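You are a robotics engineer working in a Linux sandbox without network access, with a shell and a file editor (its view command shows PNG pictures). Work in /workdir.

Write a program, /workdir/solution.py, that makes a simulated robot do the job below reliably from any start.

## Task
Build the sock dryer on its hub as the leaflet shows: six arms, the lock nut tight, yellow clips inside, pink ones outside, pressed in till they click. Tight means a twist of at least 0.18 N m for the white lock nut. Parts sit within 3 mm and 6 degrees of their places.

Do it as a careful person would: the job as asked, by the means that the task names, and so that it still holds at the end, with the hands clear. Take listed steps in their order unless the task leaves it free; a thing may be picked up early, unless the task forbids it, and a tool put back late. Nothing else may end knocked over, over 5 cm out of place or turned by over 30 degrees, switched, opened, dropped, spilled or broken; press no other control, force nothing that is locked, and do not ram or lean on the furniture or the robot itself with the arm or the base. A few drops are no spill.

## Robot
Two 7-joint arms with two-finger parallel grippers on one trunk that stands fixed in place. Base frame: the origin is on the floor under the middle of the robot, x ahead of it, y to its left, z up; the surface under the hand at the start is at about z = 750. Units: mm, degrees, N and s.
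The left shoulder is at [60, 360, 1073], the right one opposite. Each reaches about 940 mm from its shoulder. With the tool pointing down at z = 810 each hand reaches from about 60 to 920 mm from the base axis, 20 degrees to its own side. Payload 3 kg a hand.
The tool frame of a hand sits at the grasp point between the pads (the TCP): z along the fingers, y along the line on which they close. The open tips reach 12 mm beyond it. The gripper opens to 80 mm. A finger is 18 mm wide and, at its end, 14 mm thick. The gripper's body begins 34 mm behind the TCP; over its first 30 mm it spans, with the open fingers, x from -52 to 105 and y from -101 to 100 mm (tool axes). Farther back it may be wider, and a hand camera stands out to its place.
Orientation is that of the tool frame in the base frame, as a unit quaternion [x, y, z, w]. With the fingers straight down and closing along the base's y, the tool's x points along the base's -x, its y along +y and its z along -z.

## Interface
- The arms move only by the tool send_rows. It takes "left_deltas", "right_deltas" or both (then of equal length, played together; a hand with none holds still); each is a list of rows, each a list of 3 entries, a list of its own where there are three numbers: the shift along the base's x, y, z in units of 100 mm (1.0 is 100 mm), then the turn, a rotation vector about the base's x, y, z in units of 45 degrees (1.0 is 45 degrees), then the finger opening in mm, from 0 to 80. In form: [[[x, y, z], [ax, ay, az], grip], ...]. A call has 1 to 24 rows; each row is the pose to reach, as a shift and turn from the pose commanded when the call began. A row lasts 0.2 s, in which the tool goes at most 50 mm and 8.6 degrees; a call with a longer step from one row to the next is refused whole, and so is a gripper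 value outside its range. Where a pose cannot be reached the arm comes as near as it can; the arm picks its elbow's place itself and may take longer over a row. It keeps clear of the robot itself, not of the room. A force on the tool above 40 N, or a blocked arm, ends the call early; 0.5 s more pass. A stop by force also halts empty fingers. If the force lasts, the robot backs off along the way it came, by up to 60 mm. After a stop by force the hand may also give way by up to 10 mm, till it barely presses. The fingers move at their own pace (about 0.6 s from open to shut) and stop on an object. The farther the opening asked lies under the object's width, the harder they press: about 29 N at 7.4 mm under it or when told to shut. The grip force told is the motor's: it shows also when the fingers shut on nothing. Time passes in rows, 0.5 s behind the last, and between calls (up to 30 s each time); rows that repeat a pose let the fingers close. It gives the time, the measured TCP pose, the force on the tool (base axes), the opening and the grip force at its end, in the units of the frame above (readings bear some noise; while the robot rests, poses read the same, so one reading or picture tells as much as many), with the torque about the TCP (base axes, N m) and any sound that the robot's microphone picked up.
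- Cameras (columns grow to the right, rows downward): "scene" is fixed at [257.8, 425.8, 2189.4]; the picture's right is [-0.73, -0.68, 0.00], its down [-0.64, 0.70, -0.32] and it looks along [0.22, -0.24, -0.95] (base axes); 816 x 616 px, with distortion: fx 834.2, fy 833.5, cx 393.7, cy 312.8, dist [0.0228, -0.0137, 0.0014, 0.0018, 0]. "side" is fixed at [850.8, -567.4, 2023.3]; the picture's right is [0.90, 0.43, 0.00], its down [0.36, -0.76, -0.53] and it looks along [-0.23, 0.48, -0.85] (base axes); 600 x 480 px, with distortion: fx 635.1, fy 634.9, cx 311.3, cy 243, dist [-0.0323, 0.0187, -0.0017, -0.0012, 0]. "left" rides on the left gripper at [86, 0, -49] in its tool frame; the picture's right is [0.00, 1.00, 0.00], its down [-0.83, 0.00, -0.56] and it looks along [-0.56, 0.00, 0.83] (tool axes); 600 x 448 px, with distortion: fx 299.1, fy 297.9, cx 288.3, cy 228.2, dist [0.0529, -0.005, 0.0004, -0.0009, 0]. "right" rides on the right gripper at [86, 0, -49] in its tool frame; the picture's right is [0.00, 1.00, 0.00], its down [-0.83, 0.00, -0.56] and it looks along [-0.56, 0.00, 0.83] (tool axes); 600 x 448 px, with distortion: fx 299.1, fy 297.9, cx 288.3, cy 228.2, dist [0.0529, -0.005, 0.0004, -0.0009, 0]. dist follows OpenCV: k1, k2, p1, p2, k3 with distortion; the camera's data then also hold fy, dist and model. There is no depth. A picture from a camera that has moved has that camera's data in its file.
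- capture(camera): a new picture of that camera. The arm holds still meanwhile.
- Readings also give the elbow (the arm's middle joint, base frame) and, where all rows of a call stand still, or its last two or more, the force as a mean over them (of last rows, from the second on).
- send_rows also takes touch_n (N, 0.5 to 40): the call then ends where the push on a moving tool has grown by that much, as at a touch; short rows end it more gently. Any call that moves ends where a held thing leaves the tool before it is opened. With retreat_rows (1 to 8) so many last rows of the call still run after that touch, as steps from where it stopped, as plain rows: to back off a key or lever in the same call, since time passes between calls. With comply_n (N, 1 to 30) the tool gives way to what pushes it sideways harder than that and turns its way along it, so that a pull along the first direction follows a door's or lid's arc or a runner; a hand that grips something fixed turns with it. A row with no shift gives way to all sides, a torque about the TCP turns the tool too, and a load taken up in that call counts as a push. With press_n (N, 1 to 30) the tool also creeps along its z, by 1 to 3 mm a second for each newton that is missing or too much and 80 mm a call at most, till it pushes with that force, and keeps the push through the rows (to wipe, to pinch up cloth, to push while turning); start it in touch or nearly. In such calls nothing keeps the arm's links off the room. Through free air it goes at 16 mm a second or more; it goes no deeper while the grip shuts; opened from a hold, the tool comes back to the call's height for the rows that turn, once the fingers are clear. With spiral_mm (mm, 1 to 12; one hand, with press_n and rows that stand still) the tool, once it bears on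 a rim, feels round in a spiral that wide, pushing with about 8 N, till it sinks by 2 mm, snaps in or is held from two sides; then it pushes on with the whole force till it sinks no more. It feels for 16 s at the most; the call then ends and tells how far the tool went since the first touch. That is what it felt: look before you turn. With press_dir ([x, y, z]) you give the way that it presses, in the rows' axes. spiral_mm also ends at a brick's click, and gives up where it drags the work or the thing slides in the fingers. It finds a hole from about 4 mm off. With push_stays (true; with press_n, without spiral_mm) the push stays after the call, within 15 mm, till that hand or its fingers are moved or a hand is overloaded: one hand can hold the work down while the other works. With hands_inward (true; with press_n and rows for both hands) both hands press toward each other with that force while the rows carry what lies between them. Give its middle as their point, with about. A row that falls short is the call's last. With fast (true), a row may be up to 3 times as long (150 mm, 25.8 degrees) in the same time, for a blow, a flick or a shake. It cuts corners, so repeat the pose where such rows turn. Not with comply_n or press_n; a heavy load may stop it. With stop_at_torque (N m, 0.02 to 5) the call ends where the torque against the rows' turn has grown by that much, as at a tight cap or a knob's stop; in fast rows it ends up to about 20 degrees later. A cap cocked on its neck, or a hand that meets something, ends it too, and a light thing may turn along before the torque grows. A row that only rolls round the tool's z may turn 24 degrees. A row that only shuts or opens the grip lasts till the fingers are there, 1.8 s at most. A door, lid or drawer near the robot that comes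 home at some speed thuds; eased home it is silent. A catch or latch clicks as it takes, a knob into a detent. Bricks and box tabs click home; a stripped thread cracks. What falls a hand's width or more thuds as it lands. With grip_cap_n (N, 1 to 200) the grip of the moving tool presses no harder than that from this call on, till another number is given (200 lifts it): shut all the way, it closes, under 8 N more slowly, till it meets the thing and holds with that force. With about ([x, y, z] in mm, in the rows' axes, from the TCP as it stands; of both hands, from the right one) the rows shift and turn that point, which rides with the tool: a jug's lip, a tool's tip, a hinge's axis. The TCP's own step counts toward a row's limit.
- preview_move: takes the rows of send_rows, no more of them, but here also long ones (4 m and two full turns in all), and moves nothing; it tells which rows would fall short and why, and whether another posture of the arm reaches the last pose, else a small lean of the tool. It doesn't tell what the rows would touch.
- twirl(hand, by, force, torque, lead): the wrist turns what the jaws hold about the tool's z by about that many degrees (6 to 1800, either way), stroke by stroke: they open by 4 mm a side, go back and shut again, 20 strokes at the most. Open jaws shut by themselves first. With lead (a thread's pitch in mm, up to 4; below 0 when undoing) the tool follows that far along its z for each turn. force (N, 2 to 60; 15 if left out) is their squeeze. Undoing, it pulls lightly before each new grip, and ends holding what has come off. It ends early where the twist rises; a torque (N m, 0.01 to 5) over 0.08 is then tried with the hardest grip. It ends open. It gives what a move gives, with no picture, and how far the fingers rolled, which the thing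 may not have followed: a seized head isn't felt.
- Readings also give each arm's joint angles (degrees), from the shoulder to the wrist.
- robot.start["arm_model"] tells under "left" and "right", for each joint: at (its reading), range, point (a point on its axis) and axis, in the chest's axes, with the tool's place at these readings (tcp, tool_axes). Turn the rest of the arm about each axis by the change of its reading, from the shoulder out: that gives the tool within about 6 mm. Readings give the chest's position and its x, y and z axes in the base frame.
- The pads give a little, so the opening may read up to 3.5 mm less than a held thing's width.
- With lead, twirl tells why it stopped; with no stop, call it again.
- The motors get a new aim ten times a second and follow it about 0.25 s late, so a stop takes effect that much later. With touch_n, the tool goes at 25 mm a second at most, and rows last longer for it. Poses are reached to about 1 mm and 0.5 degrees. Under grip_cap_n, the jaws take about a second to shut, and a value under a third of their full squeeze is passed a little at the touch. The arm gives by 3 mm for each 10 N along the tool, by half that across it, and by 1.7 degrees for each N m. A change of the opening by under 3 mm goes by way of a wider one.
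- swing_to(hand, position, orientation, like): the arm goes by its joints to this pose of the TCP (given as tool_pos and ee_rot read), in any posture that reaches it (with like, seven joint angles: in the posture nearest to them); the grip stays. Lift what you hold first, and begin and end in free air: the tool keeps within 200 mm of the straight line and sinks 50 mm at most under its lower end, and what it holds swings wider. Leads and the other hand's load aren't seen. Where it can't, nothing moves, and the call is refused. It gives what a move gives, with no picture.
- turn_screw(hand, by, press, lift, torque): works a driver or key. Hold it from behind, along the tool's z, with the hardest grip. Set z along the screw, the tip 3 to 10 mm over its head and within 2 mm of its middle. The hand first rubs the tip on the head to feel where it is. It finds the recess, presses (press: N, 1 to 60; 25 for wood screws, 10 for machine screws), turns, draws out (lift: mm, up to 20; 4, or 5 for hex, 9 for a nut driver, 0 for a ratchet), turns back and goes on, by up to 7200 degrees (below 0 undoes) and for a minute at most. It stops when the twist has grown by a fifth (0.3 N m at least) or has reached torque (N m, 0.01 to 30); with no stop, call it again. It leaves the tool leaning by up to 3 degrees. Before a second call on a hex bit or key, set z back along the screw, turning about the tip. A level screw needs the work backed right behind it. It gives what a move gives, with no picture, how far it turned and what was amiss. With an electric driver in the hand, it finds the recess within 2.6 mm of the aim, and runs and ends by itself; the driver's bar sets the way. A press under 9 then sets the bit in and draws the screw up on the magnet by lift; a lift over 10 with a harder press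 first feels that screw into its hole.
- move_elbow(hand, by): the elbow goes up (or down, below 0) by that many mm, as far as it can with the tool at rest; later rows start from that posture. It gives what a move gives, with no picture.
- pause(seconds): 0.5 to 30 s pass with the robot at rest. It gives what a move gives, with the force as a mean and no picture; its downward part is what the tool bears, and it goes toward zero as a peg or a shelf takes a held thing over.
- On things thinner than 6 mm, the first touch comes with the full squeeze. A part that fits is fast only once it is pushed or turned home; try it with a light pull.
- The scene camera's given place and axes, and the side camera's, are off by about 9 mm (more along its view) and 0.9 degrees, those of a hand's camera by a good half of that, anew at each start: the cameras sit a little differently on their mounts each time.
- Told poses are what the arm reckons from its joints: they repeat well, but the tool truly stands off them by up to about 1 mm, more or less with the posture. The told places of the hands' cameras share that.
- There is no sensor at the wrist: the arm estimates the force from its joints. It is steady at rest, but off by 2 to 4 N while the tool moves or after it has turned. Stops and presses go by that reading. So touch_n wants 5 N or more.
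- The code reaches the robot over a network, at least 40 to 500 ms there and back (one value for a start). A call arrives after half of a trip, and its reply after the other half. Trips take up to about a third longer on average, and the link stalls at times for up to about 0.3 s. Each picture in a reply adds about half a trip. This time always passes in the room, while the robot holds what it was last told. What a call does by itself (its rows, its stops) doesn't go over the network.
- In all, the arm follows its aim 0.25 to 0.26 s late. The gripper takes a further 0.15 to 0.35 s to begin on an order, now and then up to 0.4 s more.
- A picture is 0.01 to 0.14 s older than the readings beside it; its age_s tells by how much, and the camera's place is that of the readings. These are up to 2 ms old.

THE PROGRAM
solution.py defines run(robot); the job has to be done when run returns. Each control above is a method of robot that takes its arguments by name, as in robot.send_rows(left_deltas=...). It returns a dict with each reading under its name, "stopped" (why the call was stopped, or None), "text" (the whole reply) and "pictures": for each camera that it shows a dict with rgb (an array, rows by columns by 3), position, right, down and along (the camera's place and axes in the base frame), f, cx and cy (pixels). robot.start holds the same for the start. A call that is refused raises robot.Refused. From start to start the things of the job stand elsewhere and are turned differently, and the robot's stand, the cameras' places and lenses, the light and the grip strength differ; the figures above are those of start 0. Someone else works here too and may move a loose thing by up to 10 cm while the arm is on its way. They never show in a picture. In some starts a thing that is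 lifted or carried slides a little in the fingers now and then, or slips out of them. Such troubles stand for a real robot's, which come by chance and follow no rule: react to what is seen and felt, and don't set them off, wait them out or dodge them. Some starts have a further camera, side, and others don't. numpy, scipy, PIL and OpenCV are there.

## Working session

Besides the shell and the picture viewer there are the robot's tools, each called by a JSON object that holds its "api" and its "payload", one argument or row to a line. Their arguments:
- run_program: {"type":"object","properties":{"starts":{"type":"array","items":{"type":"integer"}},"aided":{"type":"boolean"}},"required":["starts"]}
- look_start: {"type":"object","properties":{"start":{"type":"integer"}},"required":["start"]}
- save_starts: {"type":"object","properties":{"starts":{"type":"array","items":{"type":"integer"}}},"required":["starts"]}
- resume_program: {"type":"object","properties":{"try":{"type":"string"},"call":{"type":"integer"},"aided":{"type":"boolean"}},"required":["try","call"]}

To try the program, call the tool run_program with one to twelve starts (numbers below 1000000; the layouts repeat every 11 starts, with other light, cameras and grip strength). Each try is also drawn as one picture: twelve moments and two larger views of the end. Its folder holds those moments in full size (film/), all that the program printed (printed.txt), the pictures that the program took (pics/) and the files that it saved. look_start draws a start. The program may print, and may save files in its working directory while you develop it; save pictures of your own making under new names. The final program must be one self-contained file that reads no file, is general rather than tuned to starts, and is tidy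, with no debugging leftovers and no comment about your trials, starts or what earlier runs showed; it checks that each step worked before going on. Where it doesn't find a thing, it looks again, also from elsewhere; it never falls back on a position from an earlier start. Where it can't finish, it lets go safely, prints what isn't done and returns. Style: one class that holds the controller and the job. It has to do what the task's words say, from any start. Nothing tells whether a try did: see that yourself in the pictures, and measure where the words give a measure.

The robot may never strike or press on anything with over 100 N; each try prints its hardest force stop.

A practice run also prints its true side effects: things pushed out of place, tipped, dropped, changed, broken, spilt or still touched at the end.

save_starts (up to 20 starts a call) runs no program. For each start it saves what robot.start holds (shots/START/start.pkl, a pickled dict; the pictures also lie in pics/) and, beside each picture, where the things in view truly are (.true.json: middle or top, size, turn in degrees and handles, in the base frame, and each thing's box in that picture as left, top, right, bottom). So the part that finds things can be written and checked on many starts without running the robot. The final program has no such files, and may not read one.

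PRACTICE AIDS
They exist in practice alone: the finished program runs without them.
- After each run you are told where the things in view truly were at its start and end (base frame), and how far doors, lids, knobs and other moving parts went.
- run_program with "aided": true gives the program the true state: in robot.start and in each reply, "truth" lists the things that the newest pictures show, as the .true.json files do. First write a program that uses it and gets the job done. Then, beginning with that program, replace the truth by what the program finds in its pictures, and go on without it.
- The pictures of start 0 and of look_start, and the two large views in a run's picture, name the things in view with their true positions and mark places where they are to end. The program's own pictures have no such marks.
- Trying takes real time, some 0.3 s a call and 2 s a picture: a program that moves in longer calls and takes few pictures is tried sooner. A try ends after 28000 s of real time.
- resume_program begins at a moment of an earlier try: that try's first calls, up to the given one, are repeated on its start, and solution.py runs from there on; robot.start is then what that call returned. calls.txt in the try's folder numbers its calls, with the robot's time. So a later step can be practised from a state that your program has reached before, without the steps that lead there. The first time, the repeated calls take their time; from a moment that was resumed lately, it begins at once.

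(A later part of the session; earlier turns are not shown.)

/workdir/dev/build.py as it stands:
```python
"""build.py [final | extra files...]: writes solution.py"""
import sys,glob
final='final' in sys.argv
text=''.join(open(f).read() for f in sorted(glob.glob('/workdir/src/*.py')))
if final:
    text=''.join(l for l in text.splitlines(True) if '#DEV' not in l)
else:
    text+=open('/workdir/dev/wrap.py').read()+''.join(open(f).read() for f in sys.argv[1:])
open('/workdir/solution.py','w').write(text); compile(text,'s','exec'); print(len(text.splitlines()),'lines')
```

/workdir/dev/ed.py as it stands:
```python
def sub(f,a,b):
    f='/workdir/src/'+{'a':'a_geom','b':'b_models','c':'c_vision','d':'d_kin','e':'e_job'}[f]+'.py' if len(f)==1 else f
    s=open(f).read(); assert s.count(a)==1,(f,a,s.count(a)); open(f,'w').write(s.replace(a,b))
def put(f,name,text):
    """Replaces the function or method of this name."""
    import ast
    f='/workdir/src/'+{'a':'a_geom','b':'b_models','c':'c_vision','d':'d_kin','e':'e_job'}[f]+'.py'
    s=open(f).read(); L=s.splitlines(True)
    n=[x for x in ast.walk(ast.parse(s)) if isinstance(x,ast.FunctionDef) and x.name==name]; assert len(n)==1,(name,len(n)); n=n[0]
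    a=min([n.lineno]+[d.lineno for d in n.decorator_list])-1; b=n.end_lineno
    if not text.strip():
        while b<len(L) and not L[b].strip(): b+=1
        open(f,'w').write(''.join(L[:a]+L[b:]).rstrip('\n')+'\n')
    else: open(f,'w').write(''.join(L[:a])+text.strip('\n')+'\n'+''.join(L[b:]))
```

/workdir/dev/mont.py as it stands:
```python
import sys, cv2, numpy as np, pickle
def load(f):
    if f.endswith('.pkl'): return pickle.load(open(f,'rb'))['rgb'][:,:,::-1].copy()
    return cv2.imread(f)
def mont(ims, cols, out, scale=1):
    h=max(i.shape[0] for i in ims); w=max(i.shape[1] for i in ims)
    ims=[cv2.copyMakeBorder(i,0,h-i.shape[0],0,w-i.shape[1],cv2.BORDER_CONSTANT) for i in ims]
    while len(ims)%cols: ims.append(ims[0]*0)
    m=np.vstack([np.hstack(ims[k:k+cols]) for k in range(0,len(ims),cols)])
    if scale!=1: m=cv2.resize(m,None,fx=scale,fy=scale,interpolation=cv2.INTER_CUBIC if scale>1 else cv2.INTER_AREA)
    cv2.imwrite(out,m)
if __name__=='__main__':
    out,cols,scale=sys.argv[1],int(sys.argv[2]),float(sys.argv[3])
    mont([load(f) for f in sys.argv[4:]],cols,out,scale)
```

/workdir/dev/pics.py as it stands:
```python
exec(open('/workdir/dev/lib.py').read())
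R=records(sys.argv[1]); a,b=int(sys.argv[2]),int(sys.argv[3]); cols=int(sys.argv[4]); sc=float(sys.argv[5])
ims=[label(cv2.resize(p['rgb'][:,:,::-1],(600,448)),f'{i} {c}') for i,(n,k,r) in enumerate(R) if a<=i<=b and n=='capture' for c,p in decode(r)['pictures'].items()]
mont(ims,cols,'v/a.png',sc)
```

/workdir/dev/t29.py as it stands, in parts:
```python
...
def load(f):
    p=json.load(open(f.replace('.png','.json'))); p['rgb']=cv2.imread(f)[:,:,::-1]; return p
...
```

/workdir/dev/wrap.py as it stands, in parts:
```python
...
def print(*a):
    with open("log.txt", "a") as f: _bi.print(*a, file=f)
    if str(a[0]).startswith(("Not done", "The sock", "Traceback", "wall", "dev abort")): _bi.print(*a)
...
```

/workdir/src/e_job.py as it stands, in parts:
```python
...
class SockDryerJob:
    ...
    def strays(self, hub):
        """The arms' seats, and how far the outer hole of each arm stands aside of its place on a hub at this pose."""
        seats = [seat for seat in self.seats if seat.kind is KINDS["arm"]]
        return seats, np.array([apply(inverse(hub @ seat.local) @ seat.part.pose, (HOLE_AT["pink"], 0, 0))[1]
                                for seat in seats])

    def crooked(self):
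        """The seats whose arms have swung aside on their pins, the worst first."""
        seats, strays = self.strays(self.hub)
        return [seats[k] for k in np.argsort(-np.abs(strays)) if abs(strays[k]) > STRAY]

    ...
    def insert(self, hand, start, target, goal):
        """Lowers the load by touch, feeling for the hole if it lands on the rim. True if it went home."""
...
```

```bash
cd /workdir && sed -n 800,1190p src/e_job.py | grep -v '#DEV'
```

```text
        """Comes in by touch to the pose of a grasp and shuts the fingers."""
        if not self.move(hand, pose @ shift(z=-24), pose, pose, 0, pace=10, touch_n=touch + grasp.twist / 5):
            self.withdraw(hand, grasp, pose, "the fingers met something on their way in")
        self.set_fingers(hand, 0)

    def check_grip(self, hand, grasp, pose):
        """Gives up a grasp unless the fingers have stopped at the part's width."""
        if not -4.5 < self.opening(hand) - grasp.site.width < 3:
            self.withdraw(hand, grasp, pose, "a part was not gripped as planned")

    def withdraw(self, hand, grasp, pose, reason=None):
        """Opens and leaves a grasp by the way it came; with a reason, because the grasp failed."""
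        self.set_fingers(hand, grasp.opening)
        self.move(hand, pose @ APPROACH, pace=18)
        if reason:
            self.mishaps.append((hand.name, pose))
            raise RuntimeError(reason)

    def pick_up(self, pick):
        """Checks the part from close by, grips and lifts it."""
        hand, part, grasp = pick.hand, pick.part, pick.grasp
        self.travel(hand, grasp.pose @ APPROACH, grasp.opening)
        pose = self.see_loose(hand, part, grasp.pose)
        self.grip(hand, grasp, pose)
        out = [shift(*offset) @ pose for offset in pick.out]
        if grasp.twist and len(out) > 2:
            self.mishaps.append((hand.name, pose))
            self.move(hand, *out[:-1], pace=10)
            pose, out = out[-2], out[-1:]
        self.check_grip(hand, grasp, pose)
        if racked(part):
            self.rack_holes.append(part.pose)
        elif support(part) < TABLE_Z + 3 and not part.astray:
            self.bare_spots.append(apply(part.pose, part.kind.middle))
        hand.load, part.hold, part.grasp = part, grasp.hold, grasp
        self.move(hand, *out, pace=15)
        self.check_load(hand)

    def hand_over(self, giver, pick):
        """Passes the load to the other hand, which grips it from another side."""
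        taker, part, grasp = pick.hand, pick.part, pick.grasp
        self.park(taker)
        self.travel(giver, pick.meeting @ inverse(part.hold))
        self.see_load(giver, self.snap(giver))
        pose = part.pose @ grasp.pose
        if np.any(np.array(gap(pose, pick.meeting @ grasp.pose)) > (7, 8)):
            raise RuntimeError(f"the {part.kind.name} sits in the fingers otherwise than planned")
        self.travel(taker, pose @ shift(z=-110), grasp.opening)
        self.move(taker, pose @ APPROACH, pace=25)
        self.grip(taker, grasp, pose, touch=14)
        self.check_grip(taker, grasp, pose)
        self.set_fingers(giver, part.grasp.site.width + 14)
        giver.load, taker.load, part.hold, part.grasp = None, part, grasp.hold, grasp
        self.move(giver, giver.aim @ shift(z=-90), pace=20)
        self.check_load(taker)

    @staticmethod
    def mountable(part):
        """Whether a part can be mounted as it is held; the nut has to lie on the axis that the wrist turns about."""
        centred = part.hold[2, 2] < -0.9985 and abs(apply(part.hold, (0, 0, 15))[0]) < 2
        return part.grasp.seats and (centred or part.kind is not KINDS["nut"])

    def put_down(self, hand, goal, yaw):
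        """Carries the load over its goal, lines the two up by eye and lowers it till it sits."""
        part, tries, self.heard = hand.load, 0, ""
        above, place = shift(z=part.kind.hover), goal.pose @ turn("z", yaw)
        planned = target = place @ inverse(part.hold)
        for higher in [SLIDE] + [0] * 6:
            self.travel(hand, shift(z=higher) @ above @ target)
            shot, hand.idle = self.snap(hand), self.force(hand)
            self.see_load(hand, shot)
            place = self.see_goal(shot, goal) @ turn("z", yaw)
            target = place @ inverse(part.hold)
            if np.any(np.array(gap(target, planned)) > (8, 6)) or goal.final and not self.mountable(part):
                raise RuntimeError(f"the {part.kind.name} sits in the fingers otherwise than planned")
            if np.any(np.array(gap(above @ target, hand.aim)) > (4, 3)):
                continue
            if self.insert(hand, above @ target, target, goal):
                part.pose = place
                return
            self.move(hand, shift(z=5) @ hand.aim, above @ target, pace=8)
            self.check_load(hand)
            tries += 1
            if tries == 3:
                break
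        self.mishaps.append((hand.name, target))
        raise RuntimeError(f"the {part.kind.name} did not go into its place")

    def insert(self, hand, start, target, goal):
        """Lowers the load by touch, feeling for the hole if it lands on the rim. True if it went home."""
        def height():
            self.check_load(hand)
            return self.tool(hand)[2, 3] - target[2, 3]

        def press(**options):
            self.move(hand, hand.aim, hand.aim, hand.aim, press_dir=[0, 0, -1], **options)
            self.take_stock(hand)
            return height()

        if goal.final and goal.kind is KINDS["nut"]:
            self.move(hand, start, shift(z=-10) @ target, pace=2, touch_n=6)
            return -5 < height() < 2
        self.move(hand, start, shift(z=-3 if goal.final else -0.5) @ target, pace=2.5, touch_n=11)
        high = height() > 2.2
        if high and (goal.final or goal.kind.stands) and "snap" not in self.heard:
            high = press(press_n=12, spiral_mm=4) > 2.2
        if not (goal.final and goal.kind.stands):
            return not (high and goal.final)
        if not high and "snap" not in self.heard:
            press(press_n=20)
        return "snap" in self.heard

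    def let_go(self, hand):
        """Takes the push off the part, opens and draws the fingers up."""
        part, hand.load = hand.load, None
        part.hold, opening = None, part.grasp.site.width + 12
        self.move(hand, shift(z=0.3 * max((self.force(hand) - hand.idle)[2], 0)) @ hand.aim, opening)
        self.set_fingers(hand, opening)
        self.move(hand, shift(z=36) @ hand.aim, pace=18)

    def deliver(self, plan):
        """Brings what a hand holds to its seat or its rest."""
        hand, part, goal = plan.pick.hand, plan.pick.part, plan.goal
        self.put_down(hand, goal, plan.yaw)
        if not goal.final:
            self.let_go(hand)
            part.astray = True
            return
        part.seat, goal.part = goal, part
        if part.kind is KINDS["nut"]:
            hand.load = part.hold = None
            self.tighten(hand, goal)
        else:
            self.let_go(hand)
            self.see_mounted(self.snap(hand), goal)

    def tighten(self, hand, seat):
        """Screws the nut, which lies between the fingers, down onto the arms till it is tight."""
        nut, upright = seat.part, turn("z", heading(hand.aim)) @ DOWN
        for _ in range(8):
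            self.call("twirl", hand=hand.name, by=720, lead=THREAD_LEAD, torque=NUT_TORQUE)
            self.take_stock(hand)
            stiff = "torque asked for" in (self.reading["stopped"] or "")
            seen = self.see_nut(self.snap(hand), nut)
            height = (nut.pose - self.hub)[2, 3] - ARM_TOP
            if stiff and height < 1.5:
                self.tight = True
                break
            if not seen:
                break
            self.move(hand, shift(*self.hub[:2, 3], nut.pose[2, 3] + 17) @ upright, pace=3, touch_n=9)
            if stiff:
                self.call("twirl", hand=hand.name, by=-360, lead=-THREAD_LEAD)
                self.take_stock(hand)
        self.set_fingers(hand, 55)
        self.move(hand, shift(z=36) @ hand.aim, pace=18)
        if not self.tight:
            raise RuntimeError("the lock nut is not yet tight")

    def return_to_nut(self):
        """Takes up the tightening again; a nut that is not seen on the stud counts as lost."""
        seat = next(seat for seat in self.seats if seat.kind is KINDS["nut"])
        picks = self.picks(seat.part, PLAIN)
        if picks:
            hand, grasp = picks[0].hand, picks[0].grasp
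            self.travel(hand, grasp.pose @ APPROACH, grasp.opening)
            if self.see_nut(self.snap(hand), seat.part):
                self.grip(hand, grasp, shift(*(seat.part.pose - grasp.pose @ grasp.hold)[:3, 3]) @ grasp.pose)
                self.tighten(hand, seat)
                return
        self.forget(seat.part)
        raise RuntimeError("the lock nut is not on the stud")

    def swing_arm(self, seat, where):
        """Swings an arm to a pose by gripping it, or its outer clip, where that is to be. False if it cannot."""
        outer = [other.part for other in self.seats if other.base is seat][-1]
        part, place = (outer, CLIP_SITES[0]) if outer else (seat.part, ARM_SITES[1])
        for pick in self.picks(part, USUAL):
            if pick.grasp.site is place and not pick.grasp.twist:
                self.corrections, seat.swings = self.corrections + 1, seat.swings + 1
                pose = where @ inverse(seat.part.pose) @ pick.grasp.pose
                self.travel(pick.hand, pose @ APPROACH, pick.grasp.opening + 2 * gap(pose, pick.grasp.pose)[0])
                self.grip(pick.hand, pick.grasp, pose)
                self.withdraw(pick.hand, pick.grasp, pose)
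                return True
        return False

    def straighten(self, finished):
        """Swings back a crooked arm, or else the finished wheel if it has turned in its stand. True if it did.

        An arm that has sprung back is swung a little past its place."""
        for seat in self.crooked():
            if self.swing_arm(seat, between(seat.part.pose, self.hub @ seat.local, 1 + 0.25 * min(seat.swings, 4))):
                return True
        seats, strays = self.strays(self.jig)
        common = (strays.max() + strays.min()) / 2
        back = self.hub @ turn("z", -np.degrees(common / (ARM_RADIUS + HOLE_AT["pink"]))) @ inverse(self.hub)
        turned = finished and np.abs(strays).max() > STRAY and abs(common) > 1
        return turned and any(self.swing_arm(seats[k], back @ seats[k].part.pose) for k in np.argsort(-np.abs(strays)))

    def press_home(self, clip, seat):
        """Lines up and presses in a clip that stands in its seat: lifted, a clicked one would take the wheel along."""
        plans = self.carries(self.picks(clip, USUAL), [seat], TIGHT.spare)
        if not plans:
            raise RuntimeError(f"the {clip.kind.name} cannot be reached to press it in")
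        pick, hand = plans[0].pick, plans[0].pick.hand
        pick.out, self.heard = [], ""
        self.pick_up(pick)
        hand.idle, off = self.force(hand), (clip.pose - seat.pose)[:3, 3]
        target = shift(*off) @ seat.pose @ turn("z", plans[0].yaw) @ inverse(clip.hold)
        if self.insert(hand, target, target, seat) or off[2] < 1:
            clip.seat, seat.part, clip.pose = seat, clip, seat.pose
            self.let_go(hand)

    def bring(self, kind, parts):
        """Takes one of these parts to a seat or a rest, or else just picks it up. False if none can be gripped."""
        for choice in (USUAL, TIGHT):
            if plan := self.plan(kind, parts, choice):
                self.pick_up(plan.pick)
                self.deliver(plan)
                return True
            picks = sorted((pick for part in parts for pick in self.picks(part, choice, seating=False)),
                           key=lambda pick: pick.cost)
            if picks:
                passable = (pick for pick in picks[:80] if any(takeovers(kind, pick.grasp.hold, pick.grasp.site.width)))
                self.pick_up(next(passable, picks[0]))
                return True
        return False

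    def shove(self, parts, blind=False):
        """Pushes one of these parts, which cannot be gripped where they lie. False if there is no way to."""
        options = [(*option, part) for part in parts if not racked(part)
                   for option in self.shoves(part, blind) if np.isfinite(option[0])]
        if not options:
            return False
        _, hand, start, end, after, part = min(options, key=lambda option: option[0])
        self.travel(hand, start @ APPROACH, 0)
        self.set_fingers(hand, 0)
        moved = self.see_loose(hand, part, start) @ inverse(start)
        if self.move(hand, moved @ start, moved @ end, pace=5, touch_n=10):
            part.pose = after
        self.mishaps.append((hand.name, start))
        back = shift(*4 * unit((start - end)[:3, 3])) @ hand.aim
        self.move(hand, back, back @ APPROACH, pace=15)
        self.forget(part)
        return True

    def lay_down(self, hand):
        """Sets the load down on an open spot of the bench where a part lay before, to be found anew there."""
        part, cloud, poses = hand.load, self.obstacles(), []
        for spot, yaw in product(self.bare_spots or self.around(320, (90, -90)), range(0, 360, 30)):
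            pose = turn("z", yaw) @ part.grasp.pose
            lowest = min(apply(pose @ part.hold, part.kind.shape.cloud)[:, 2].min(),
                         apply(pose, box_points(hand_boxes(50)))[..., 2].min())
            poses.append(shift(*(spot - apply(pose @ part.hold, part.kind.middle))[:2], TABLE_Z + 30 - lowest) @ pose)
        costs = self.effort(hand, poses, np.tile([0, 0, -24.0], (len(poses), 1)), [70] * len(poses), cloud, 0.3)[0]
        costs -= np.minimum(cKDTree(cloud[:, :2]).query(np.array(poses)[:, :2, 3])[0], 140)
        costs -= [3 * self.room(pose, 80, cloud + [0, 0, 30], part) for pose in poses]
        pose = poses[np.argmin(costs)]
        self.travel(hand, pose)
        hand.idle = self.force(hand)
        self.move(hand, shift(z=-29) @ pose, pace=4, touch_n=8)
        part.pose = hand.aim @ part.hold
        self.let_go(hand)
        self.forget(part)

    def carry_on(self, hand):
        """Plans for a part that a hand holds: to a seat or a rest, by way of the other hand if need be."""
        part = hand.load
        grasp = SimpleNamespace(hold=part.hold, site=part.grasp.site, cost=0.0)
        picks = [SimpleNamespace(hand=hand, part=part, grasp=grasp, wrist=self.joints(hand)[6], cost=0.0)]
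        seats = self.open_seats(part.kind)
        plans = self.carries(picks, seats, TIGHT.spare) if self.mountable(part) else []
        if not plans or plans[0].cost > DETOUR:
            rests = list(self.rests(part.kind, seats))
            plans += self.carries(picks, rests, TIGHT.spare) + self.carries(list(self.meetings(hand)), seats + rests)
        if not plans:
            self.lay_down(hand)
            return
        plan = min(plans, key=lambda plan: plan.cost)
        if plan.pick.hand is not hand:
            self.hand_over(hand, plan.pick)
        self.deliver(plan)

    # ------------------------------------------------------------ the job

    def prepare(self):
        """Finds the hub, calibrates both cameras on it and surveys the bench."""
        for hand in self.hands:
            hand.offset, hand.bias, hand.calibrated = np.zeros(3), np.zeros(3), False
        first, shots = self.find_jig(), []
        for hand in sorted(self.hands, key=lambda hand: hand is not first):
            shots += self.calibrate(hand)
            for place in self.around(290, HANDS[hand.name] * np.array([110, 55])):
                if shot := self.look(place):
                    self.notice(shot)
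                    shots.append(shot)
        self.jig = self.hub = find_legs(shots, self.jig)
        self.leaflet = find_leaflet(shots, self.jig)
        self.search()
        self.surveyed = True
        self.search()

    def mount(self, kind):
        """Moves one part of a kind, first any that has gone astray."""
        if self.leads or not self.loose(kind):
            self.search()
        loose = self.loose(kind)
        for part in loose:
            if part.doubted and (pose := self.examine(kind, apply(part.pose, kind.middle), part)) is not None:
                part.pose, part.seen_from, part.astray = pose, 0, True
            part.doubted = False
        astray = [part for part in loose if part.astray]
        on_stand = [part for part in astray if self.floor(part.pose[:3, 3]) > TABLE_Z]
        for part, seat in product(on_stand, self.open_seats(kind)):
            if kind.stands and gap(part.pose, seat.pose)[0] < 6:
                self.press_home(part, seat)
                return
        for parts in [astray] * (0 < len(astray) < len(loose)) + [loose] * bool(loose):
            if self.bring(kind, parts) or self.shove(parts) or self.shove(on_stand, blind=True):
                return
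        if not self.shove(loose, blind=True):
            self.mishaps.clear()
            raise RuntimeError(f"no further {kind.name} " + ("can be reached" if loose else "was found"))

    def step(self):
        """Does the next thing in the leaflet's order. True once nothing is left to do."""
        due = next((seat.kind for seat in self.seats if not seat.part), None)
        laden = next((hand for hand in self.hands if hand.load), None)
        if not self.surveyed:
            self.prepare()
        elif laden and laden.load.kind is due:
            self.carry_on(laden)
        elif laden:
            self.lay_down(laden)
        elif not self.tight and not self.open_seats(KINDS["nut"]):
            self.return_to_nut()
        elif due is not self.stage:
            self.inspect()
            if not (self.tight and self.corrections < MOST_CORRECTIONS and self.straighten(due is None)):
                self.stage = due
        elif due:
            self.mount(due)
        return self.stage is None

    def build(self):
        """Steps on till the job is done or nothing has got on for a while; then frees and clears the hands."""
        best = idle = 0
        while idle < PATIENCE:
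            try:
                if self.step():
                    break
            except SETBACKS as trouble:
                print(f"Planning anew: {trouble}.")
            done = sum(seat.part is not None for seat in self.seats) + self.corrections
            best, idle = max(best, done), 0 if done > best else idle + 1
        for hand, _ in product(self.hands, range(2)):
            try:
                if hand.load:
                    self.lay_down(hand)
                self.park(hand)
            except SETBACKS as trouble:
                print(f"While clearing the hands: {trouble}.")
        self.report()

    def report(self):
        undone = [f"{count} x {kind.name} not mounted" for kind in KINDS.values()
                  if (count := sum(seat.kind is kind and not seat.part for seat in self.seats))]
        undone += ["the lock nut is not tight"] * (not self.tight)
        undone = undone or ["an arm stands a little crooked"] * bool(self.crooked())
        print("Not done: " + "; ".join(undone) + "." if undone else "The sock dryer is built.")


def run(robot):
    SockDryerJob(robot).build()
```

```bash
cd /workdir && cat dev/wrap.py | head -80; python3 - <<'E'
import pickle
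f=open('/workdir/runs/038_start1073/record.pk','rb')
R=[]
try:
    while True: R.append(pickle.load(f))
except EOFError: pass
print(len(R), type(R[0]))
E
```

```text
# ---- development only
import pickle as _pickle, time as _time, traceback as _tb, io as _io, base64 as _b64, zlib as _zlib
np.set_printoptions(suppress=True, linewidth=220, precision=2)
_LIMIT = dict(time=3000, idle=25, stop=None)
import builtins as _bi
def print(*a):
    with open("log.txt", "a") as f: _bi.print(*a, file=f)
    if str(a[0]).startswith(("Not done", "The sock", "Traceback", "wall", "dev abort")): _bi.print(*a)
class _Abort(BaseException): pass
def _log(self, *a):
    print("[%d %.0fs]" % (getattr(self.robot, "count", 0), self.reading["time_s"]), *[round(float(x), 2) if isinstance(x, (float, np.floating)) else x for x in a])
def _shared():
    t = {"k" + n: k for n, k in KINDS.items()}
    t.update({"s%s%d" % (n, i): s for n, k in KINDS.items() for i, s in enumerate(k.sites)})
    return t
def _dump(job):
    ids = {id(v): k for k, v in _shared().items()}
    class P(_pickle.Pickler):
        def persistent_id(self, o): return ids.get(id(o))
    f = _io.BytesIO(); d = {k: v for k, v in vars(job).items() if k not in ("robot", "latest", "log")}
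    d["reading"] = {k: v for k, v in job.reading.items() if k not in ("pictures", "truth", "arm_model")}
    P(f).dump(d)
    return _b64.b64encode(_zlib.compress(f.getvalue())).decode()
def _load(text, robot):
    class U(_pickle.Unpickler):
        def persistent_load(self, k): return _shared()[k]
    job = SockDryerJob.__new__(SockDryerJob); vars(job).update(U(_io.BytesIO(_zlib.decompress(_b64.b64decode(text)))).load())
    job.robot = robot
    return job
_seen = dict(best=0, idle=0)
def _checkpoint(self):
    with open("states.txt", "a") as f: f.write("%d %s\n" % (self.robot.count, _dump(self)))
    n = sum(s.part is not None for s in self.seats) + self.corrections
    _seen.update(idle=0 if n > _seen["best"] else _seen["idle"] + 1, best=max(n, _seen["best"]))
    if self.reading["time_s"] > _LIMIT["time"] or _seen["idle"] > _LIMIT["idle"] or _LIMIT["stop"] and _LIMIT["stop"](self, n): raise _Abort("dev abort at %d mounted" % n)
SockDryerJob.log, SockDryerJob.checkpoint = _log, _checkpoint
class Recorder:
    def __init__(self, robot):
        self._r, self.start, self.Refused, self.count = robot, robot.start, robot.Refused, 0
        self._f = open("record.pk", "wb"); self._put("start", {}, robot.start)
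    def _put(self, name, kw, r):
        r = dict(r)
        r["pictures"] = {c: {**p, "rgb": cv2.imencode(".png", np.ascontiguousarray(p["rgb"]), [cv2.IMWRITE_PNG_COMPRESSION, 1])[1]} for c, p in (r.get("pictures") or {}).items()}
        _pickle.dump((name, kw, r), self._f); self._f.flush()
    def __getattr__(self, name):
        def call(**kw):
            self.count += 1
            try: r = getattr(self._r, name)(**kw)
            except self.Refused as e:
                self._put(name, kw, {"refused": str(e)}); raise
            self._put(name, kw, r)
            skip = ("left_", "right_", "chest", "time_s", "stops so far", "left joints", "right joints", "stopped")
            extra = [l for l in r["text"].split("\n") if not l.startswith(skip)]
            if name != "capture" and (extra or r["stopped"]): print("    [%d] %s:" % (self.count, name), (r["stopped"] or "").split(";")[0], "|", " | ".join(extra)[:300])
            return r
        return call
_run = globals().get("run")
def run(robot):
    t = _time.time()
    try: _run(Recorder(robot))
    except _Abort as e: print(e)
    except Exception: print(_tb.format_exc())
    print("wall", round(_time.time() - t), "cpu", round(_time.process_time()))
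318 <class 'tuple'>
```

```bash
cd /workdir && python3 - <<'E'
import pickle, numpy as np
f=open('/workdir/runs/038_start1073/record.pk','rb')
R=[]
try:
    while True: R.append(pickle.load(f))
except EOFError: pass
for i in (65,66,78,79,80):
    n,kw,r=R[i]
    print(i,n,{k:(np.round(v[-1][0],4).tolist(),v[-1][2],len(v)) if 'deltas' in k else v for k,v in kw.items()})
    print('\n'.join(l for l in r['text'].split('\n') if not l.startswith(('right','chest'))))
E
python3 dev/pics.py runs/038_start1073 75 89 3 1.0
```

```text
65 send_rows {'left_deltas': ([0.0019, -0.0071, -0.2311], 0.0, 12), 'touch_n': 11}
time_s: 147.8
left_tool_pos: [571.6, 9.4, 844.4]
left_ee_rot: [0.713, 0.694, 0.078, -0.072]
left_ft_force: [-0.8, 2.2, 8.1]
left_wrist_torque: [-0.08, 0.11, 0.09]
left_opening: 13.3
left_finger_force: 30.9
left_joint angles: [65.2, 37.9, -31.2, 105.5, 11.5, 48.7, -61.3]
left_elbow: [203.9, 151.0, 1279.0]
left joints allow a turn about the tool's z of: [170.0, -200.0]
66 send_rows {'left_deltas': ([0.0, 0.0, 0.0198], 26.0, 2)}
time_s: 149.3
left_tool_pos: [571.4, 10.5, 843.5]
left_ee_rot: [0.713, 0.694, 0.078, -0.071]
left_ft_force: [0.5, 1.1, 0.4]
left_wrist_torque: [-0.19, -0.05, 0.1]
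left_opening: 26.3
left_finger_force: 0.0
left_joint angles: [65.2, 37.8, -31.2, 105.8, 11.5, 48.5, -61.3]
left_elbow: [204.1, 152.0, 1278.8]
left joints allow a turn about the tool's z of: [170.0, -200.0]
78 send_rows {'left_deltas': ([0.0016, -0.003, -0.2306], 0.0, 12), 'touch_n': 11}
time_s: 172.5
left_tool_pos: [623.0, -81.9, 842.4]
left_ee_rot: [0.274, 0.962, 0.001, 0.001]
left_ft_force: [0.4, -1.1, 4.4]
left_wrist_torque: [-0.07, -0.14, 0.02]
left_opening: 13.3
left_finger_force: 31.1
left_joint angles: [39.8, 45.3, -2.1, 85.4, 1.8, 49.3, 5.4]
left_elbow: [279.0, 181.0, 1236.8]
left joints allow a turn about the tool's z of: [240.0, -130.0]
79 send_rows {'left_deltas': ([0.0, 0.0, 0.0081], 26.0, 2)}
time_s: 174.0
left_tool_pos: [621.6, -81.1, 841.5]
left_ee_rot: [0.275, 0.962, 0.002, -0.002]
left_ft_force: [-0.1, 0.0, 1.0]
left_wrist_torque: [0.17, 0.0, 0.01]
left_opening: 26.3
left_finger_force: 0.1
left_joint angles: [39.7, 45.2, -2.0, 85.6, 1.8, 49.5, 5.3]
left_elbow: [279.2, 182.0, 1237.1]
left joints allow a turn about the tool's z of: [240.0, -130.0]
stops so far: 1, the hardest at 40 N
stopped in row 2 (left hand): the force on the tool passed its limit at 40 N (the readings are from after the stop); the commanded pose is now the measured one
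80 send_rows {'left_deltas': ([-0.0, -0.0, 0.36], 26.3, 4)}
time_s: 175.5
left_tool_pos: [621.5, -81.0, 877.3]
left_ee_rot: [0.275, 0.962, 0.002, -0.002]
left_ft_force: [-0.1, 0.0, -0.5]
left_wrist_torque: [-0.05, 0.06, -0.25]
left_opening: 26.3
left_finger_force: 0.1
left_joint angles: [39.7, 41.9, -2.0, 85.6, 1.6, 52.7, 5.4]
left_elbow: [271.0, 188.1, 1253.0]
left joints allow a turn about the tool's z of: [240.0, -130.0]
stops so far: 1, the hardest at 40 N
```

View /workdir/v/a.png

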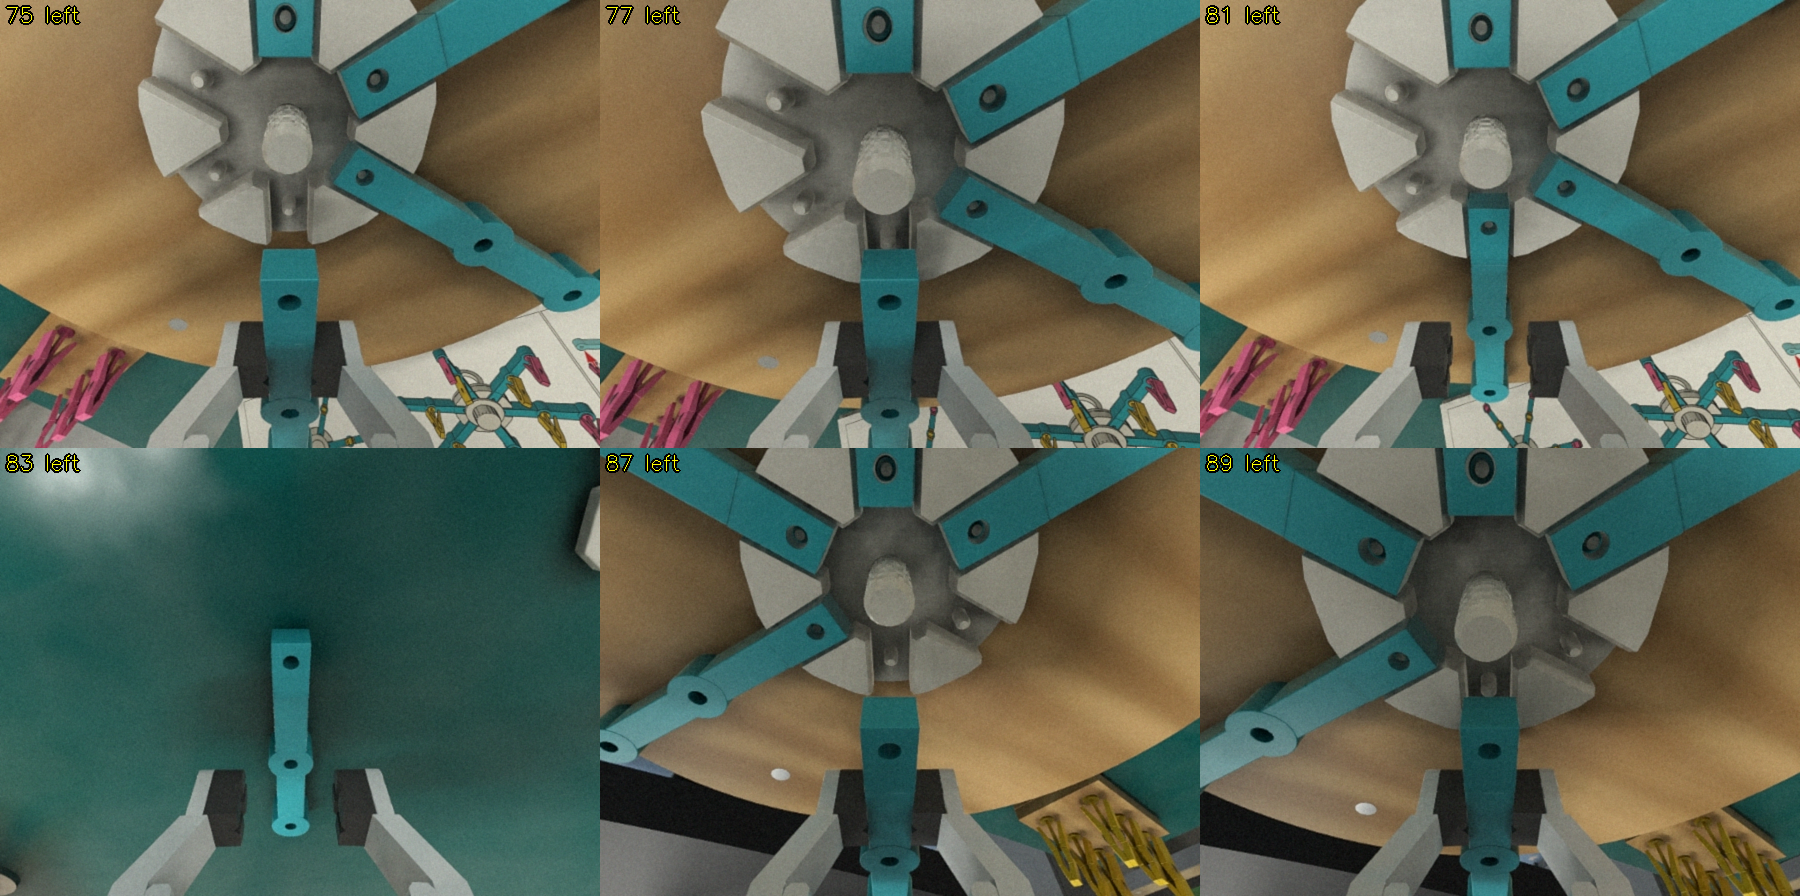

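```bash
cd /workdir && grep -n "^STRAY\|^MOST_CORR\|^NUT_DRAG\|^PATIENCE\|^SLIDE" src/*.py; tail -n 14 runs/038_start78/log.txt | cut -c1-200; grep -n -i "inspect\|strays" runs/038_start78/log.txt | cut -c1-200; ls runs/038_start78; ls dev
```

```text
src/b_models.py:9:NUT_DRAG = 1.2  # how far the nut swings the arms about their pins as it is screwed down
src/b_models.py:13:STRAY = 2.3  # an arm whose outer hole stands farther aside than this is straightened
src/b_models.py:20:SLIDE = 20.0  # how far a part can slide down between the fingers and still be held
src/b_models.py:32:PATIENCE = 20  # steps in a row that may pass without progress
src/b_models.py:33:MOST_CORRECTIONS = 18  # of crooked arms
[336 874s]   seen yellow clip [-0.6   0.15  0.    1.08] score 0.63 view 1.0 col 0.76
[336 874s]   seen yellow clip [  -0.23    0.06    0.   -176.18] score 0.68 view 1.0 col 0.83
[336 874s]   seen yellow clip [ -0.2   -0.12   0.   179.35] score 0.76 view 1.0 col 0.8
[336 874s]   seen yellow clip [  0.35  -0.11   0.   175.91] score 0.64 view 1.0 col 0.78
[336 874s]   seen yellow clip [-0.38 -0.21  0.   -1.73] score 0.68 view 1.0 col 0.82
[336 874s]   seen pink clip [   0.21    0.09    0.   -178.76] score 0.85 view 1.0 col 0.89
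[336 874s]   seen pink clip [-0.59 -0.26  0.    1.11] score 0.68 view 1.0 col 0.89
[336 874s]   seen pink clip [-0.28 -0.36  0.    1.49] score 0.66 view 0.92 col 0.86
[336 874s]   seen pink clip [  -0.22    0.23    0.   -178.03] score 0.78 view 1.0 col 0.84
[336 874s]   seen pink clip [  0.37   0.2    0.   179.08] score 0.67 view 0.94 col 0.87
[336 874s]   seen pink clip [ -0.24  -0.03   0.   179.38] score 0.69 view 1.0 col 0.91
[336 874s]   world [-0.08 -0.29 -1.46  0.59  1.15  0.8 ] own [-0.11 -0.38 -1.85 -0.07  0.54  0.49]
The sock dryer is built.
wall 1348 cpu 79
calls.txt
film
film.png
log.txt
pics
printed.txt
record.pk
solution.py
states.txt
ba0.py
base.py
brief.sh
build.py
calls.py
cam.py
cams.npy
col.py
col2.py
ed.py
ex1.py
fake.py
geo1.py
geo1_cam.pk
geo1_tool.pk
geo2.py
insp.py
lay.py
layouts0.pk
lib.py
m1.py
m2.py
mc.py
mc2.py
mkstate.py
mont.py
old
pics.py
simplan.py
state.py
t1.py
t10.py
t11.py
t13.py
t14.py
t15.py
t16.py
t17.py
t18.py
t19.py
t2.py
t20.py
t21.py
t22.py
t23.py
t24.py
t25.py
t26.py
t27.py
t28.py
t29.py
t3.py
t30.py
t31.py
t32.py
t33.py
t34.py
t4.py
t5.py
t6.py
t7.py
t8.py
t9.py
trk.py
wrap.py
x_drop.py
x_go.py
x_nut.py
x_state.py
x_survey.py
x_twist.py
```

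```bash
cd /workdir && for d in runs/038_start*; do echo $d $(grep "world" $d/log.txt | tail -1); done; cat dev/lib.py | head -60; cat runs/038_start78/printed.txt
```

```text
runs/038_start1002 [295 744s] world [1.83 0.54 0.28 0.36 0.35 1.04] own [2.12 0.85 0.8 1.06 1.04 1.52]
runs/038_start1057 [294 835s] world [0.94 1.15 1.8 0.6 1.13 1.42] own [ 0.38 0.49 0.79 -0.66 -0.03 0.6 ]
runs/038_start1066 [311 823s] world [ 0.44 -0.12 -0.25 1.41 1.41 0.18] own [1.53 1.14 0.62 1.74 1.57 0.73]
runs/038_start1073 [315 808s] world [ 2.67 0.56 -1.19 -0.19 -1.5 2.43] own [ 1.88 0.4 -0.36 1.01 -0.92 2.01]
runs/038_start1101 [296 785s] world [ 0.6 -1.92 -0.67 -0.69 -0.54 -0.16] own [ 1.73 -0.33 1.27 1.13 0.82 0.86]
runs/038_start1108 [381 996s] world [-1.54 -2.59 -0.77 -0.54 1.03 0.96] own [-0.61 -1.09 0.53 -0.02 0.99 1.13]
runs/038_start1126 [331 815s] world [1.91 2.14 0.8 0.62 0.3 0.98] own [ 0.89 1.17 -0.11 -0.29 -0.68 -0.05]
runs/038_start78 [336 874s] world [-0.08 -0.29 -1.46 0.59 1.15 0.8 ] own [-0.11 -0.38 -1.85 -0.07 0.54 0.49]
import os; os.environ['OPENBLAS_NUM_THREADS']='1'
import pickle,sys,glob,json,time; sys.path.insert(0,'/workdir/dev')
for f in sorted(glob.glob('/workdir/src/*.py')): exec(compile(open(f).read(),f,'exec'))
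from mont import mont
np.set_printoptions(suppress=True,linewidth=200,precision=2)
def overlay(shot,items,k=3,crop=None,raw=None):
    im=cv2.resize((shot.rgb if raw is None else raw).astype(np.uint8)[:,:,::-1].copy(),None,fx=k,fy=k,interpolation=cv2.INTER_CUBIC); al=[]
    for shape,pose in items:
        i,o=visible_edges(shape,apply(inverse(pose),shot.pose[:3,3])); uv=(project(shot,apply(pose,shape.points[i]))+.5)*k-.5; al.append(uv)
        for p in uv: cv2.circle(im,(int(p[0]*8),int(p[1]*8)),6,(0,0,255),-1,cv2.LINE_AA,3)
    if crop:
        c=(al[0].min(0)+al[0].max(0))/2; x=int(np.clip(c[0]-crop[0]/2,0,im.shape[1]-crop[0])); y=int(np.clip(c[1]-crop[1]/2,0,im.shape[0]-crop[1])); im=im[y:y+crop[1],x:x+crop[0]]
    return im
def truth(i):
    seen={}
    for f in glob.glob(f'/workdir/shots/{i}/pics/*.true.json'):
        for t in json.load(open(f))['things']: seen[(t['name'],tuple(t['centre']))]=t
    return list(seen.values())
def records(folder):
    out=[]
    with open(folder+'/record.pk','rb') as f:
        while True:
            try: out.append(pickle.load(f))
            except Exception: return out
def decode(r):
    return {**r,'pictures':{c:{**p,'rgb':cv2.imdecode(p['rgb'],1)} for c,p in r['pictures'].items()}}
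class End(BaseException): pass
class Replay:
    class Refused(Exception): pass
    def __init__(self,folder,stop=10**9):
        self.rec=records(folder); self.start=decode(self.rec[0][2]); self.count=0; self.stop=stop
    def __getattr__(self,name):
        def call(**kw):
            self.count+=1
            if self.count>=min(len(self.rec),self.stop+1): raise End('end of record')
            n,k,r=self.rec[self.count]
            if n!=name: raise End(f'diverged at {self.count}: {name} vs {n}')
            if 'refused' in r: raise self.Refused(r['refused'])
            return decode(r)
        return call
def _log(self,*a): print("[%d]"%getattr(self.robot,'count',0),*[round(float(x),2) if isinstance(x,(float,np.floating)) else x for x in a])
SockDryerJob.log=_log
def label(im,t):
    im=im.copy(); cv2.putText(im,str(t),(5,22),0,.7,(0,0,0),4); cv2.putText(im,str(t),(5,22),0,.7,(0,255,255),1); return im
def calib(folder):
    """The job after prepare(), cached."""
    f=folder+'/calib.pk'
    if not os.path.exists(f):
        job=SockDryerJob(Replay(folder)); job.log=lambda *a:None; job.prepare()
        pickle.dump(dict(jig=job.jig,leaflet=job.leaflet,hands=[{k:getattr(h,k) for k in ('casts','offset','bias','mount','camera','calibrated')} for h in job.hands]),open(f,'wb'))
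    c=pickle.load(open(f,'rb')); job=SockDryerJob(Replay(folder)); job.jig,job.leaflet=c['jig'],c['leaflet']
    for h,d in zip(job.hands,c['hands']): vars(h).update(d)
    return job
def shot_at(job,i):
    R=job.robot.rec; assert R[i][0]=='capture',R[i][0]
    j=i
    while R[j][0]=='capture' or 'refused' in R[j][2] or 'time_s' not in R[j][2]: j-=1
    job.reading=R[j][2]; job.robot.count=i-1
    return job.snap(job.hands[R[i][1]['camera']=='right'])
_w=open('/workdir/dev/wrap.py').read(); exec("import pickle as _pickle, io as _io, base64 as _b64, zlib as _zlib\n"+_w[_w.index('def _shared'):_w.index('_seen =')])
The sock dryer is built.
wall 1348 cpu 79
```

```bash
cd /workdir && for d in runs/038_start{78,1073,1108,1066,1101}; do echo $d; grep -E "world|STRAIGHTEN" $d/log.txt | sed -e 's/world.*own/own/' | cut -c1-100; done
```

```text
runs/038_start78
[130 447s] STRAIGHTEN [446.  90.] [ 0.11 -1.73  0.    0.   -0.   -1.82]
[136 463s] STRAIGHTEN [448.   7.] [ 0.24 -1.82  0.    0.   -0.   -1.84]
[142 479s] STRAIGHTEN [447.  93.] [ 0.08 -2.25  0.    0.   -0.   -2.11]
[148 494s] STRAIGHTEN [520. -34.] [-0.01 -1.63  0.   -0.   -0.   -1.76]
[154 509s] STRAIGHTEN [520. 137.] [-0.54 -1.62 -0.   -0.    0.   -1.83]
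[160 522s] STRAIGHTEN [447.   9.] [ 0.07 -1.94  0.    0.   -0.   -1.72]
[166 537s] STRAIGHTEN [595.  93.] [-0.35 -1.25 -0.   -0.    0.   -1.51]
[172 550s] STRAIGHTEN [594.   8.] [ 0.15 -1.34  0.   -0.    0.   -1.66]
[178 565s]   own [ 0.14  0.27 -1.38 -1.2   0.69  0.81]
[252 702s]   own [ 0.26  0.27 -1.57 -1.22  0.71  0.96]
[330 861s]   own [ 0.36 -0.28 -1.68 -1.63  0.77  0.67]
[330 861s] STRAIGHTEN [446.   9.] [-0.01  0.99  0.    0.   -0.    0.67]
[336 874s]   own [-0.11 -0.38 -1.85 -0.07  0.54  0.49]
runs/038_start1073
[143 471s] STRAIGHTEN [ 573. -135.] [-0.16 -1.68  0.   -0.   -0.   -1.92]
[149 486s] STRAIGHTEN [642.  -5.] [ 0.25 -1.31  0.   -0.   -0.   -1.51]
[155 501s]   own [ 0.66  2.12  1.44  0.11 -0.74  1.36]
[229 642s]   own [ 1.66  2.01  2.15  0.87 -0.51  1.52]
[303 780s] STRAIGHTEN [568.  36.] [-0.53 -1.42  0.   -0.   -0.   -1.82]
[309 795s] STRAIGHTEN [496.  -9.] [ 0.62 -1.6   0.    0.   -0.   -1.29]
[315 808s]   own [ 1.88  0.4  -0.36  1.01 -0.92  2.01]
runs/038_start1108
[177 587s] STRAIGHTEN [646. -60.] [ 0.2  -2.21  0.    0.   -0.   -2.01]
[183 601s] STRAIGHTEN [ 648. -145.] [-0.09 -2.21  0.   -0.   -0.   -2.05]
[189 618s] STRAIGHTEN [ 722. -186.] [-0.36 -1.72  0.   -0.   -0.   -1.82]
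[195 631s] STRAIGHTEN [720. -16.] [-0.14 -1.33  0.   -0.   -0.   -1.14]
[201 644s] STRAIGHTEN [794. -58.] [-0.15 -1.19 -0.   -0.    0.   -1.34]
[207 658s]   own [-0.54  0.02  1.63  0.19  1.28  1.91]
[281 796s] STRAIGHTEN [647. -58.] [ 0.26 -1.99  0.    0.   -0.   -1.76]
[287 810s]   own [-0.7   0.06 -1.21  0.77  1.34  1.9 ]
[369 967s]   own [-2.27 -0.73 -1.52  0.27  1.35  1.47]
[369 967s] STRAIGHTEN [795. -59.] [-0.01  0.75  0.   -0.   -0.    0.5 ]
[375 981s]   own [-0.34 -1.25 -2.07  0.63  1.49  1.13]
[375 981s] STRAIGHTEN [648. -56.] [-0.01  0.82  0.   -0.   -0.    0.55]
[381 996s]   own [-0.61 -1.09  0.53 -0.02  0.99  1.13]
runs/038_start1066
[147 514s]   own [2.   1.48 0.42 1.25 1.   1.37]
[222 649s]   own [2.12 1.75 0.9  1.94 1.67 1.69]
[298 793s]   own [1.87 1.16 0.42 1.8  1.6  1.78]
[298 793s] STRAIGHTEN [746. -91.] [-0.02 -1.24  0.   -0.   -0.   -0.83]
[305 810s] STRAIGHTEN [745.  -6.] [-0.24 -1.34  0.   -0.   -0.   -1.1 ]
[311 823s]   own [1.53 1.14 0.62 1.74 1.57 0.73]
runs/038_start1101
[130 448s]   own [1.35 2.1  1.23 1.25 0.94 0.61]
[205 592s] STRAIGHTEN [517. 137.] [-0.11 -1.46  0.    0.   -0.   -1.08]
[211 606s]   own [1.78 2.19 1.46 1.36 1.04 0.77]
[290 770s] STRAIGHTEN [519. 138.] [-0.48 -1.73  0.   -0.   -0.   -1.74]
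[296 785s]   own [ 1.73 -0.33  1.27  1.13  0.82  0.86]
```

```bash
cd /workdir && cp -r src dev/old/src_v7 && sed -n 1,45p src/b_models.py && grep -n "crooked\|STRAY" src/*.py
```

```text
# ---------------------------------------------------------------- the kit and the hand

TABLE_Z = 750.0
FREE_Z = TABLE_Z + 320  # a tool at this height clears everything on the bench
JIG_HEIGHT, JIG_RADIUS, JIG_THICKNESS = 78.0, 157.0, 12.0  # the round stand that carries the hub
STUD_TOP, THREAD_LEAD = 31.7, 2.5
NUT_TORQUE = 0.34  # N m; leaves room over 0.18 for the error of the wrist's estimate
NUT_DRAG = 1.2  # how far the nut swings the arms about their pins as it is screwed down
ARM_RADIUS, PIN_RADIUS, ARM_TOP, ROOT_TOP = 85.0, 29.0, 15.5, 15.9
HOLE_AT = {"yellow": 0.0, "pink": 52.0}  # along an arm
PEG_LENGTH, RACK_TOP = 9.0, 16.0
STRAY = 2.3  # an arm whose outer hole stands farther aside than this is straightened

HANDS = {"left": 1, "right": -1}
DOWN = turn("y", 180)
PAD, APPROACH = shift(z=3), shift(z=-40)  # in the tool frame: the middle of the pads, the stop before a grasp
MEETING = shift(470, 0, TABLE_Z + JIG_HEIGHT + 210)  # where one hand passes a part to the other
LIMB_RADIUS = 62.0
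SLIDE = 20.0  # how far a part can slide down between the fingers and still be held
SIGHT = 520.0  # how far a hand's camera makes out a part

# How far a fit may move a pose along and about three axes: freely, on a level, or within the play of a seat.
LOOSE, FLAT, SNUG = (12, 12, 12, 25, 25, 25), (8, 8, 0.01, 0.01, 0.01, 25), (0.8, 0.8, 0.01, 0.01, 0.01, 3)

# Ever wider choices of grasps; spare scales the margins kept to obstacles and to the ends of the joints.
PLAIN = SimpleNamespace(pitches=(12, 24), skews=(), spare=1.0)
USUAL = SimpleNamespace(pitches=(12, 24, 34, 44), skews=(15, 30, 45), spare=1.0)
TIGHT = SimpleNamespace(pitches=(6, 12, 18, 24, 30, 37, 44, 54, 64), skews=(10, 20, 30, 38, 45), spare=0.3)

DETOUR = 60.0  # what it costs a plan to set a part down on the way
PATIENCE = 20  # steps in a row that may pass without progress
MOST_CORRECTIONS = 18  # of crooked arms
SETBACKS = (RuntimeError, ValueError, cv2.error)  # a step that went wrong, or a picture that could not be read


def hub_shape(*stand):
    """The origin is on the top of the round stand; x runs along a slot."""
    outline = [(21.1, 2.0, 14.9), (41.5, 13.8, 14.9), (43.0, 8.0, 14.9)]
    outline += [(x, y, z) for x, y in ((19.4, 2.8), (40.7, 15.1), (43.0, 8.0)) for z in (3.9, 11.2)]
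    wedge = [(x, side * y, z) for x, y, z in outline for side in (1, -1)]
    stud = np.vstack([drum(6.75, 3.9, STUD_TOP - 1.5), ring(5.45, STUD_TOP)])
    solids = [*stand, drum(44, 0, 3.9, sides=48), stud]
    solids += [apply(turn("z", 30 + 60 * k), wedge) for k in range(6)]
    return make_shape(solids, [(apply(turn("z", 60 * k), ring(1.45, 13, 29, 8)), 1) for k in range(6)], 3.0)
src/b_models.py:13:STRAY = 2.3  # an arm whose outer hole stands farther aside than this is straightened
src/b_models.py:33:MOST_CORRECTIONS = 18  # of crooked arms
src/e_job.py:792:    def crooked(self):
src/e_job.py:795:        return [seats[k] for k in np.argsort(-np.abs(strays)) if abs(strays[k]) > STRAY]
src/e_job.py:996:        """Swings back a crooked arm, or else the finished wheel if it has turned in its stand. True if it did.
src/e_job.py:999:        for seat in self.crooked():
src/e_job.py:1006:        turned = finished and np.abs(strays).max() > STRAY and abs(common) > 1
src/e_job.py:1182:        undone = undone or ["an arm stands a little crooked"] * bool(self.crooked())
```

```bash
cd /workdir && python3 - <<'E'
import sys; sys.path.insert(0,'dev')
from ed import *
sub('b','''STRAY = 2.3  # an arm whose outer hole stands farther aside than this is straightened
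''','''TOLERANCE = 3.0  # how far a part may sit off its place
STRAY = 2.0  # an arm whose outer hole stands farther aside than this is straightened
''')
sub('b','MOST_CORRECTIONS = 18','MOST_CORRECTIONS = 24')
sub('e','def crooked(self):','def crooked(self, limit):')
sub('e','if abs(strays[k]) > STRAY]','if abs(strays[k]) > limit]')
sub('e','for seat in self.crooked():','for seat in self.crooked(STRAY):')
sub('e','bool(self.crooked())','bool(self.crooked(TOLERANCE))')
E
python3 dev/build.py
```

```text
2140 lines
```

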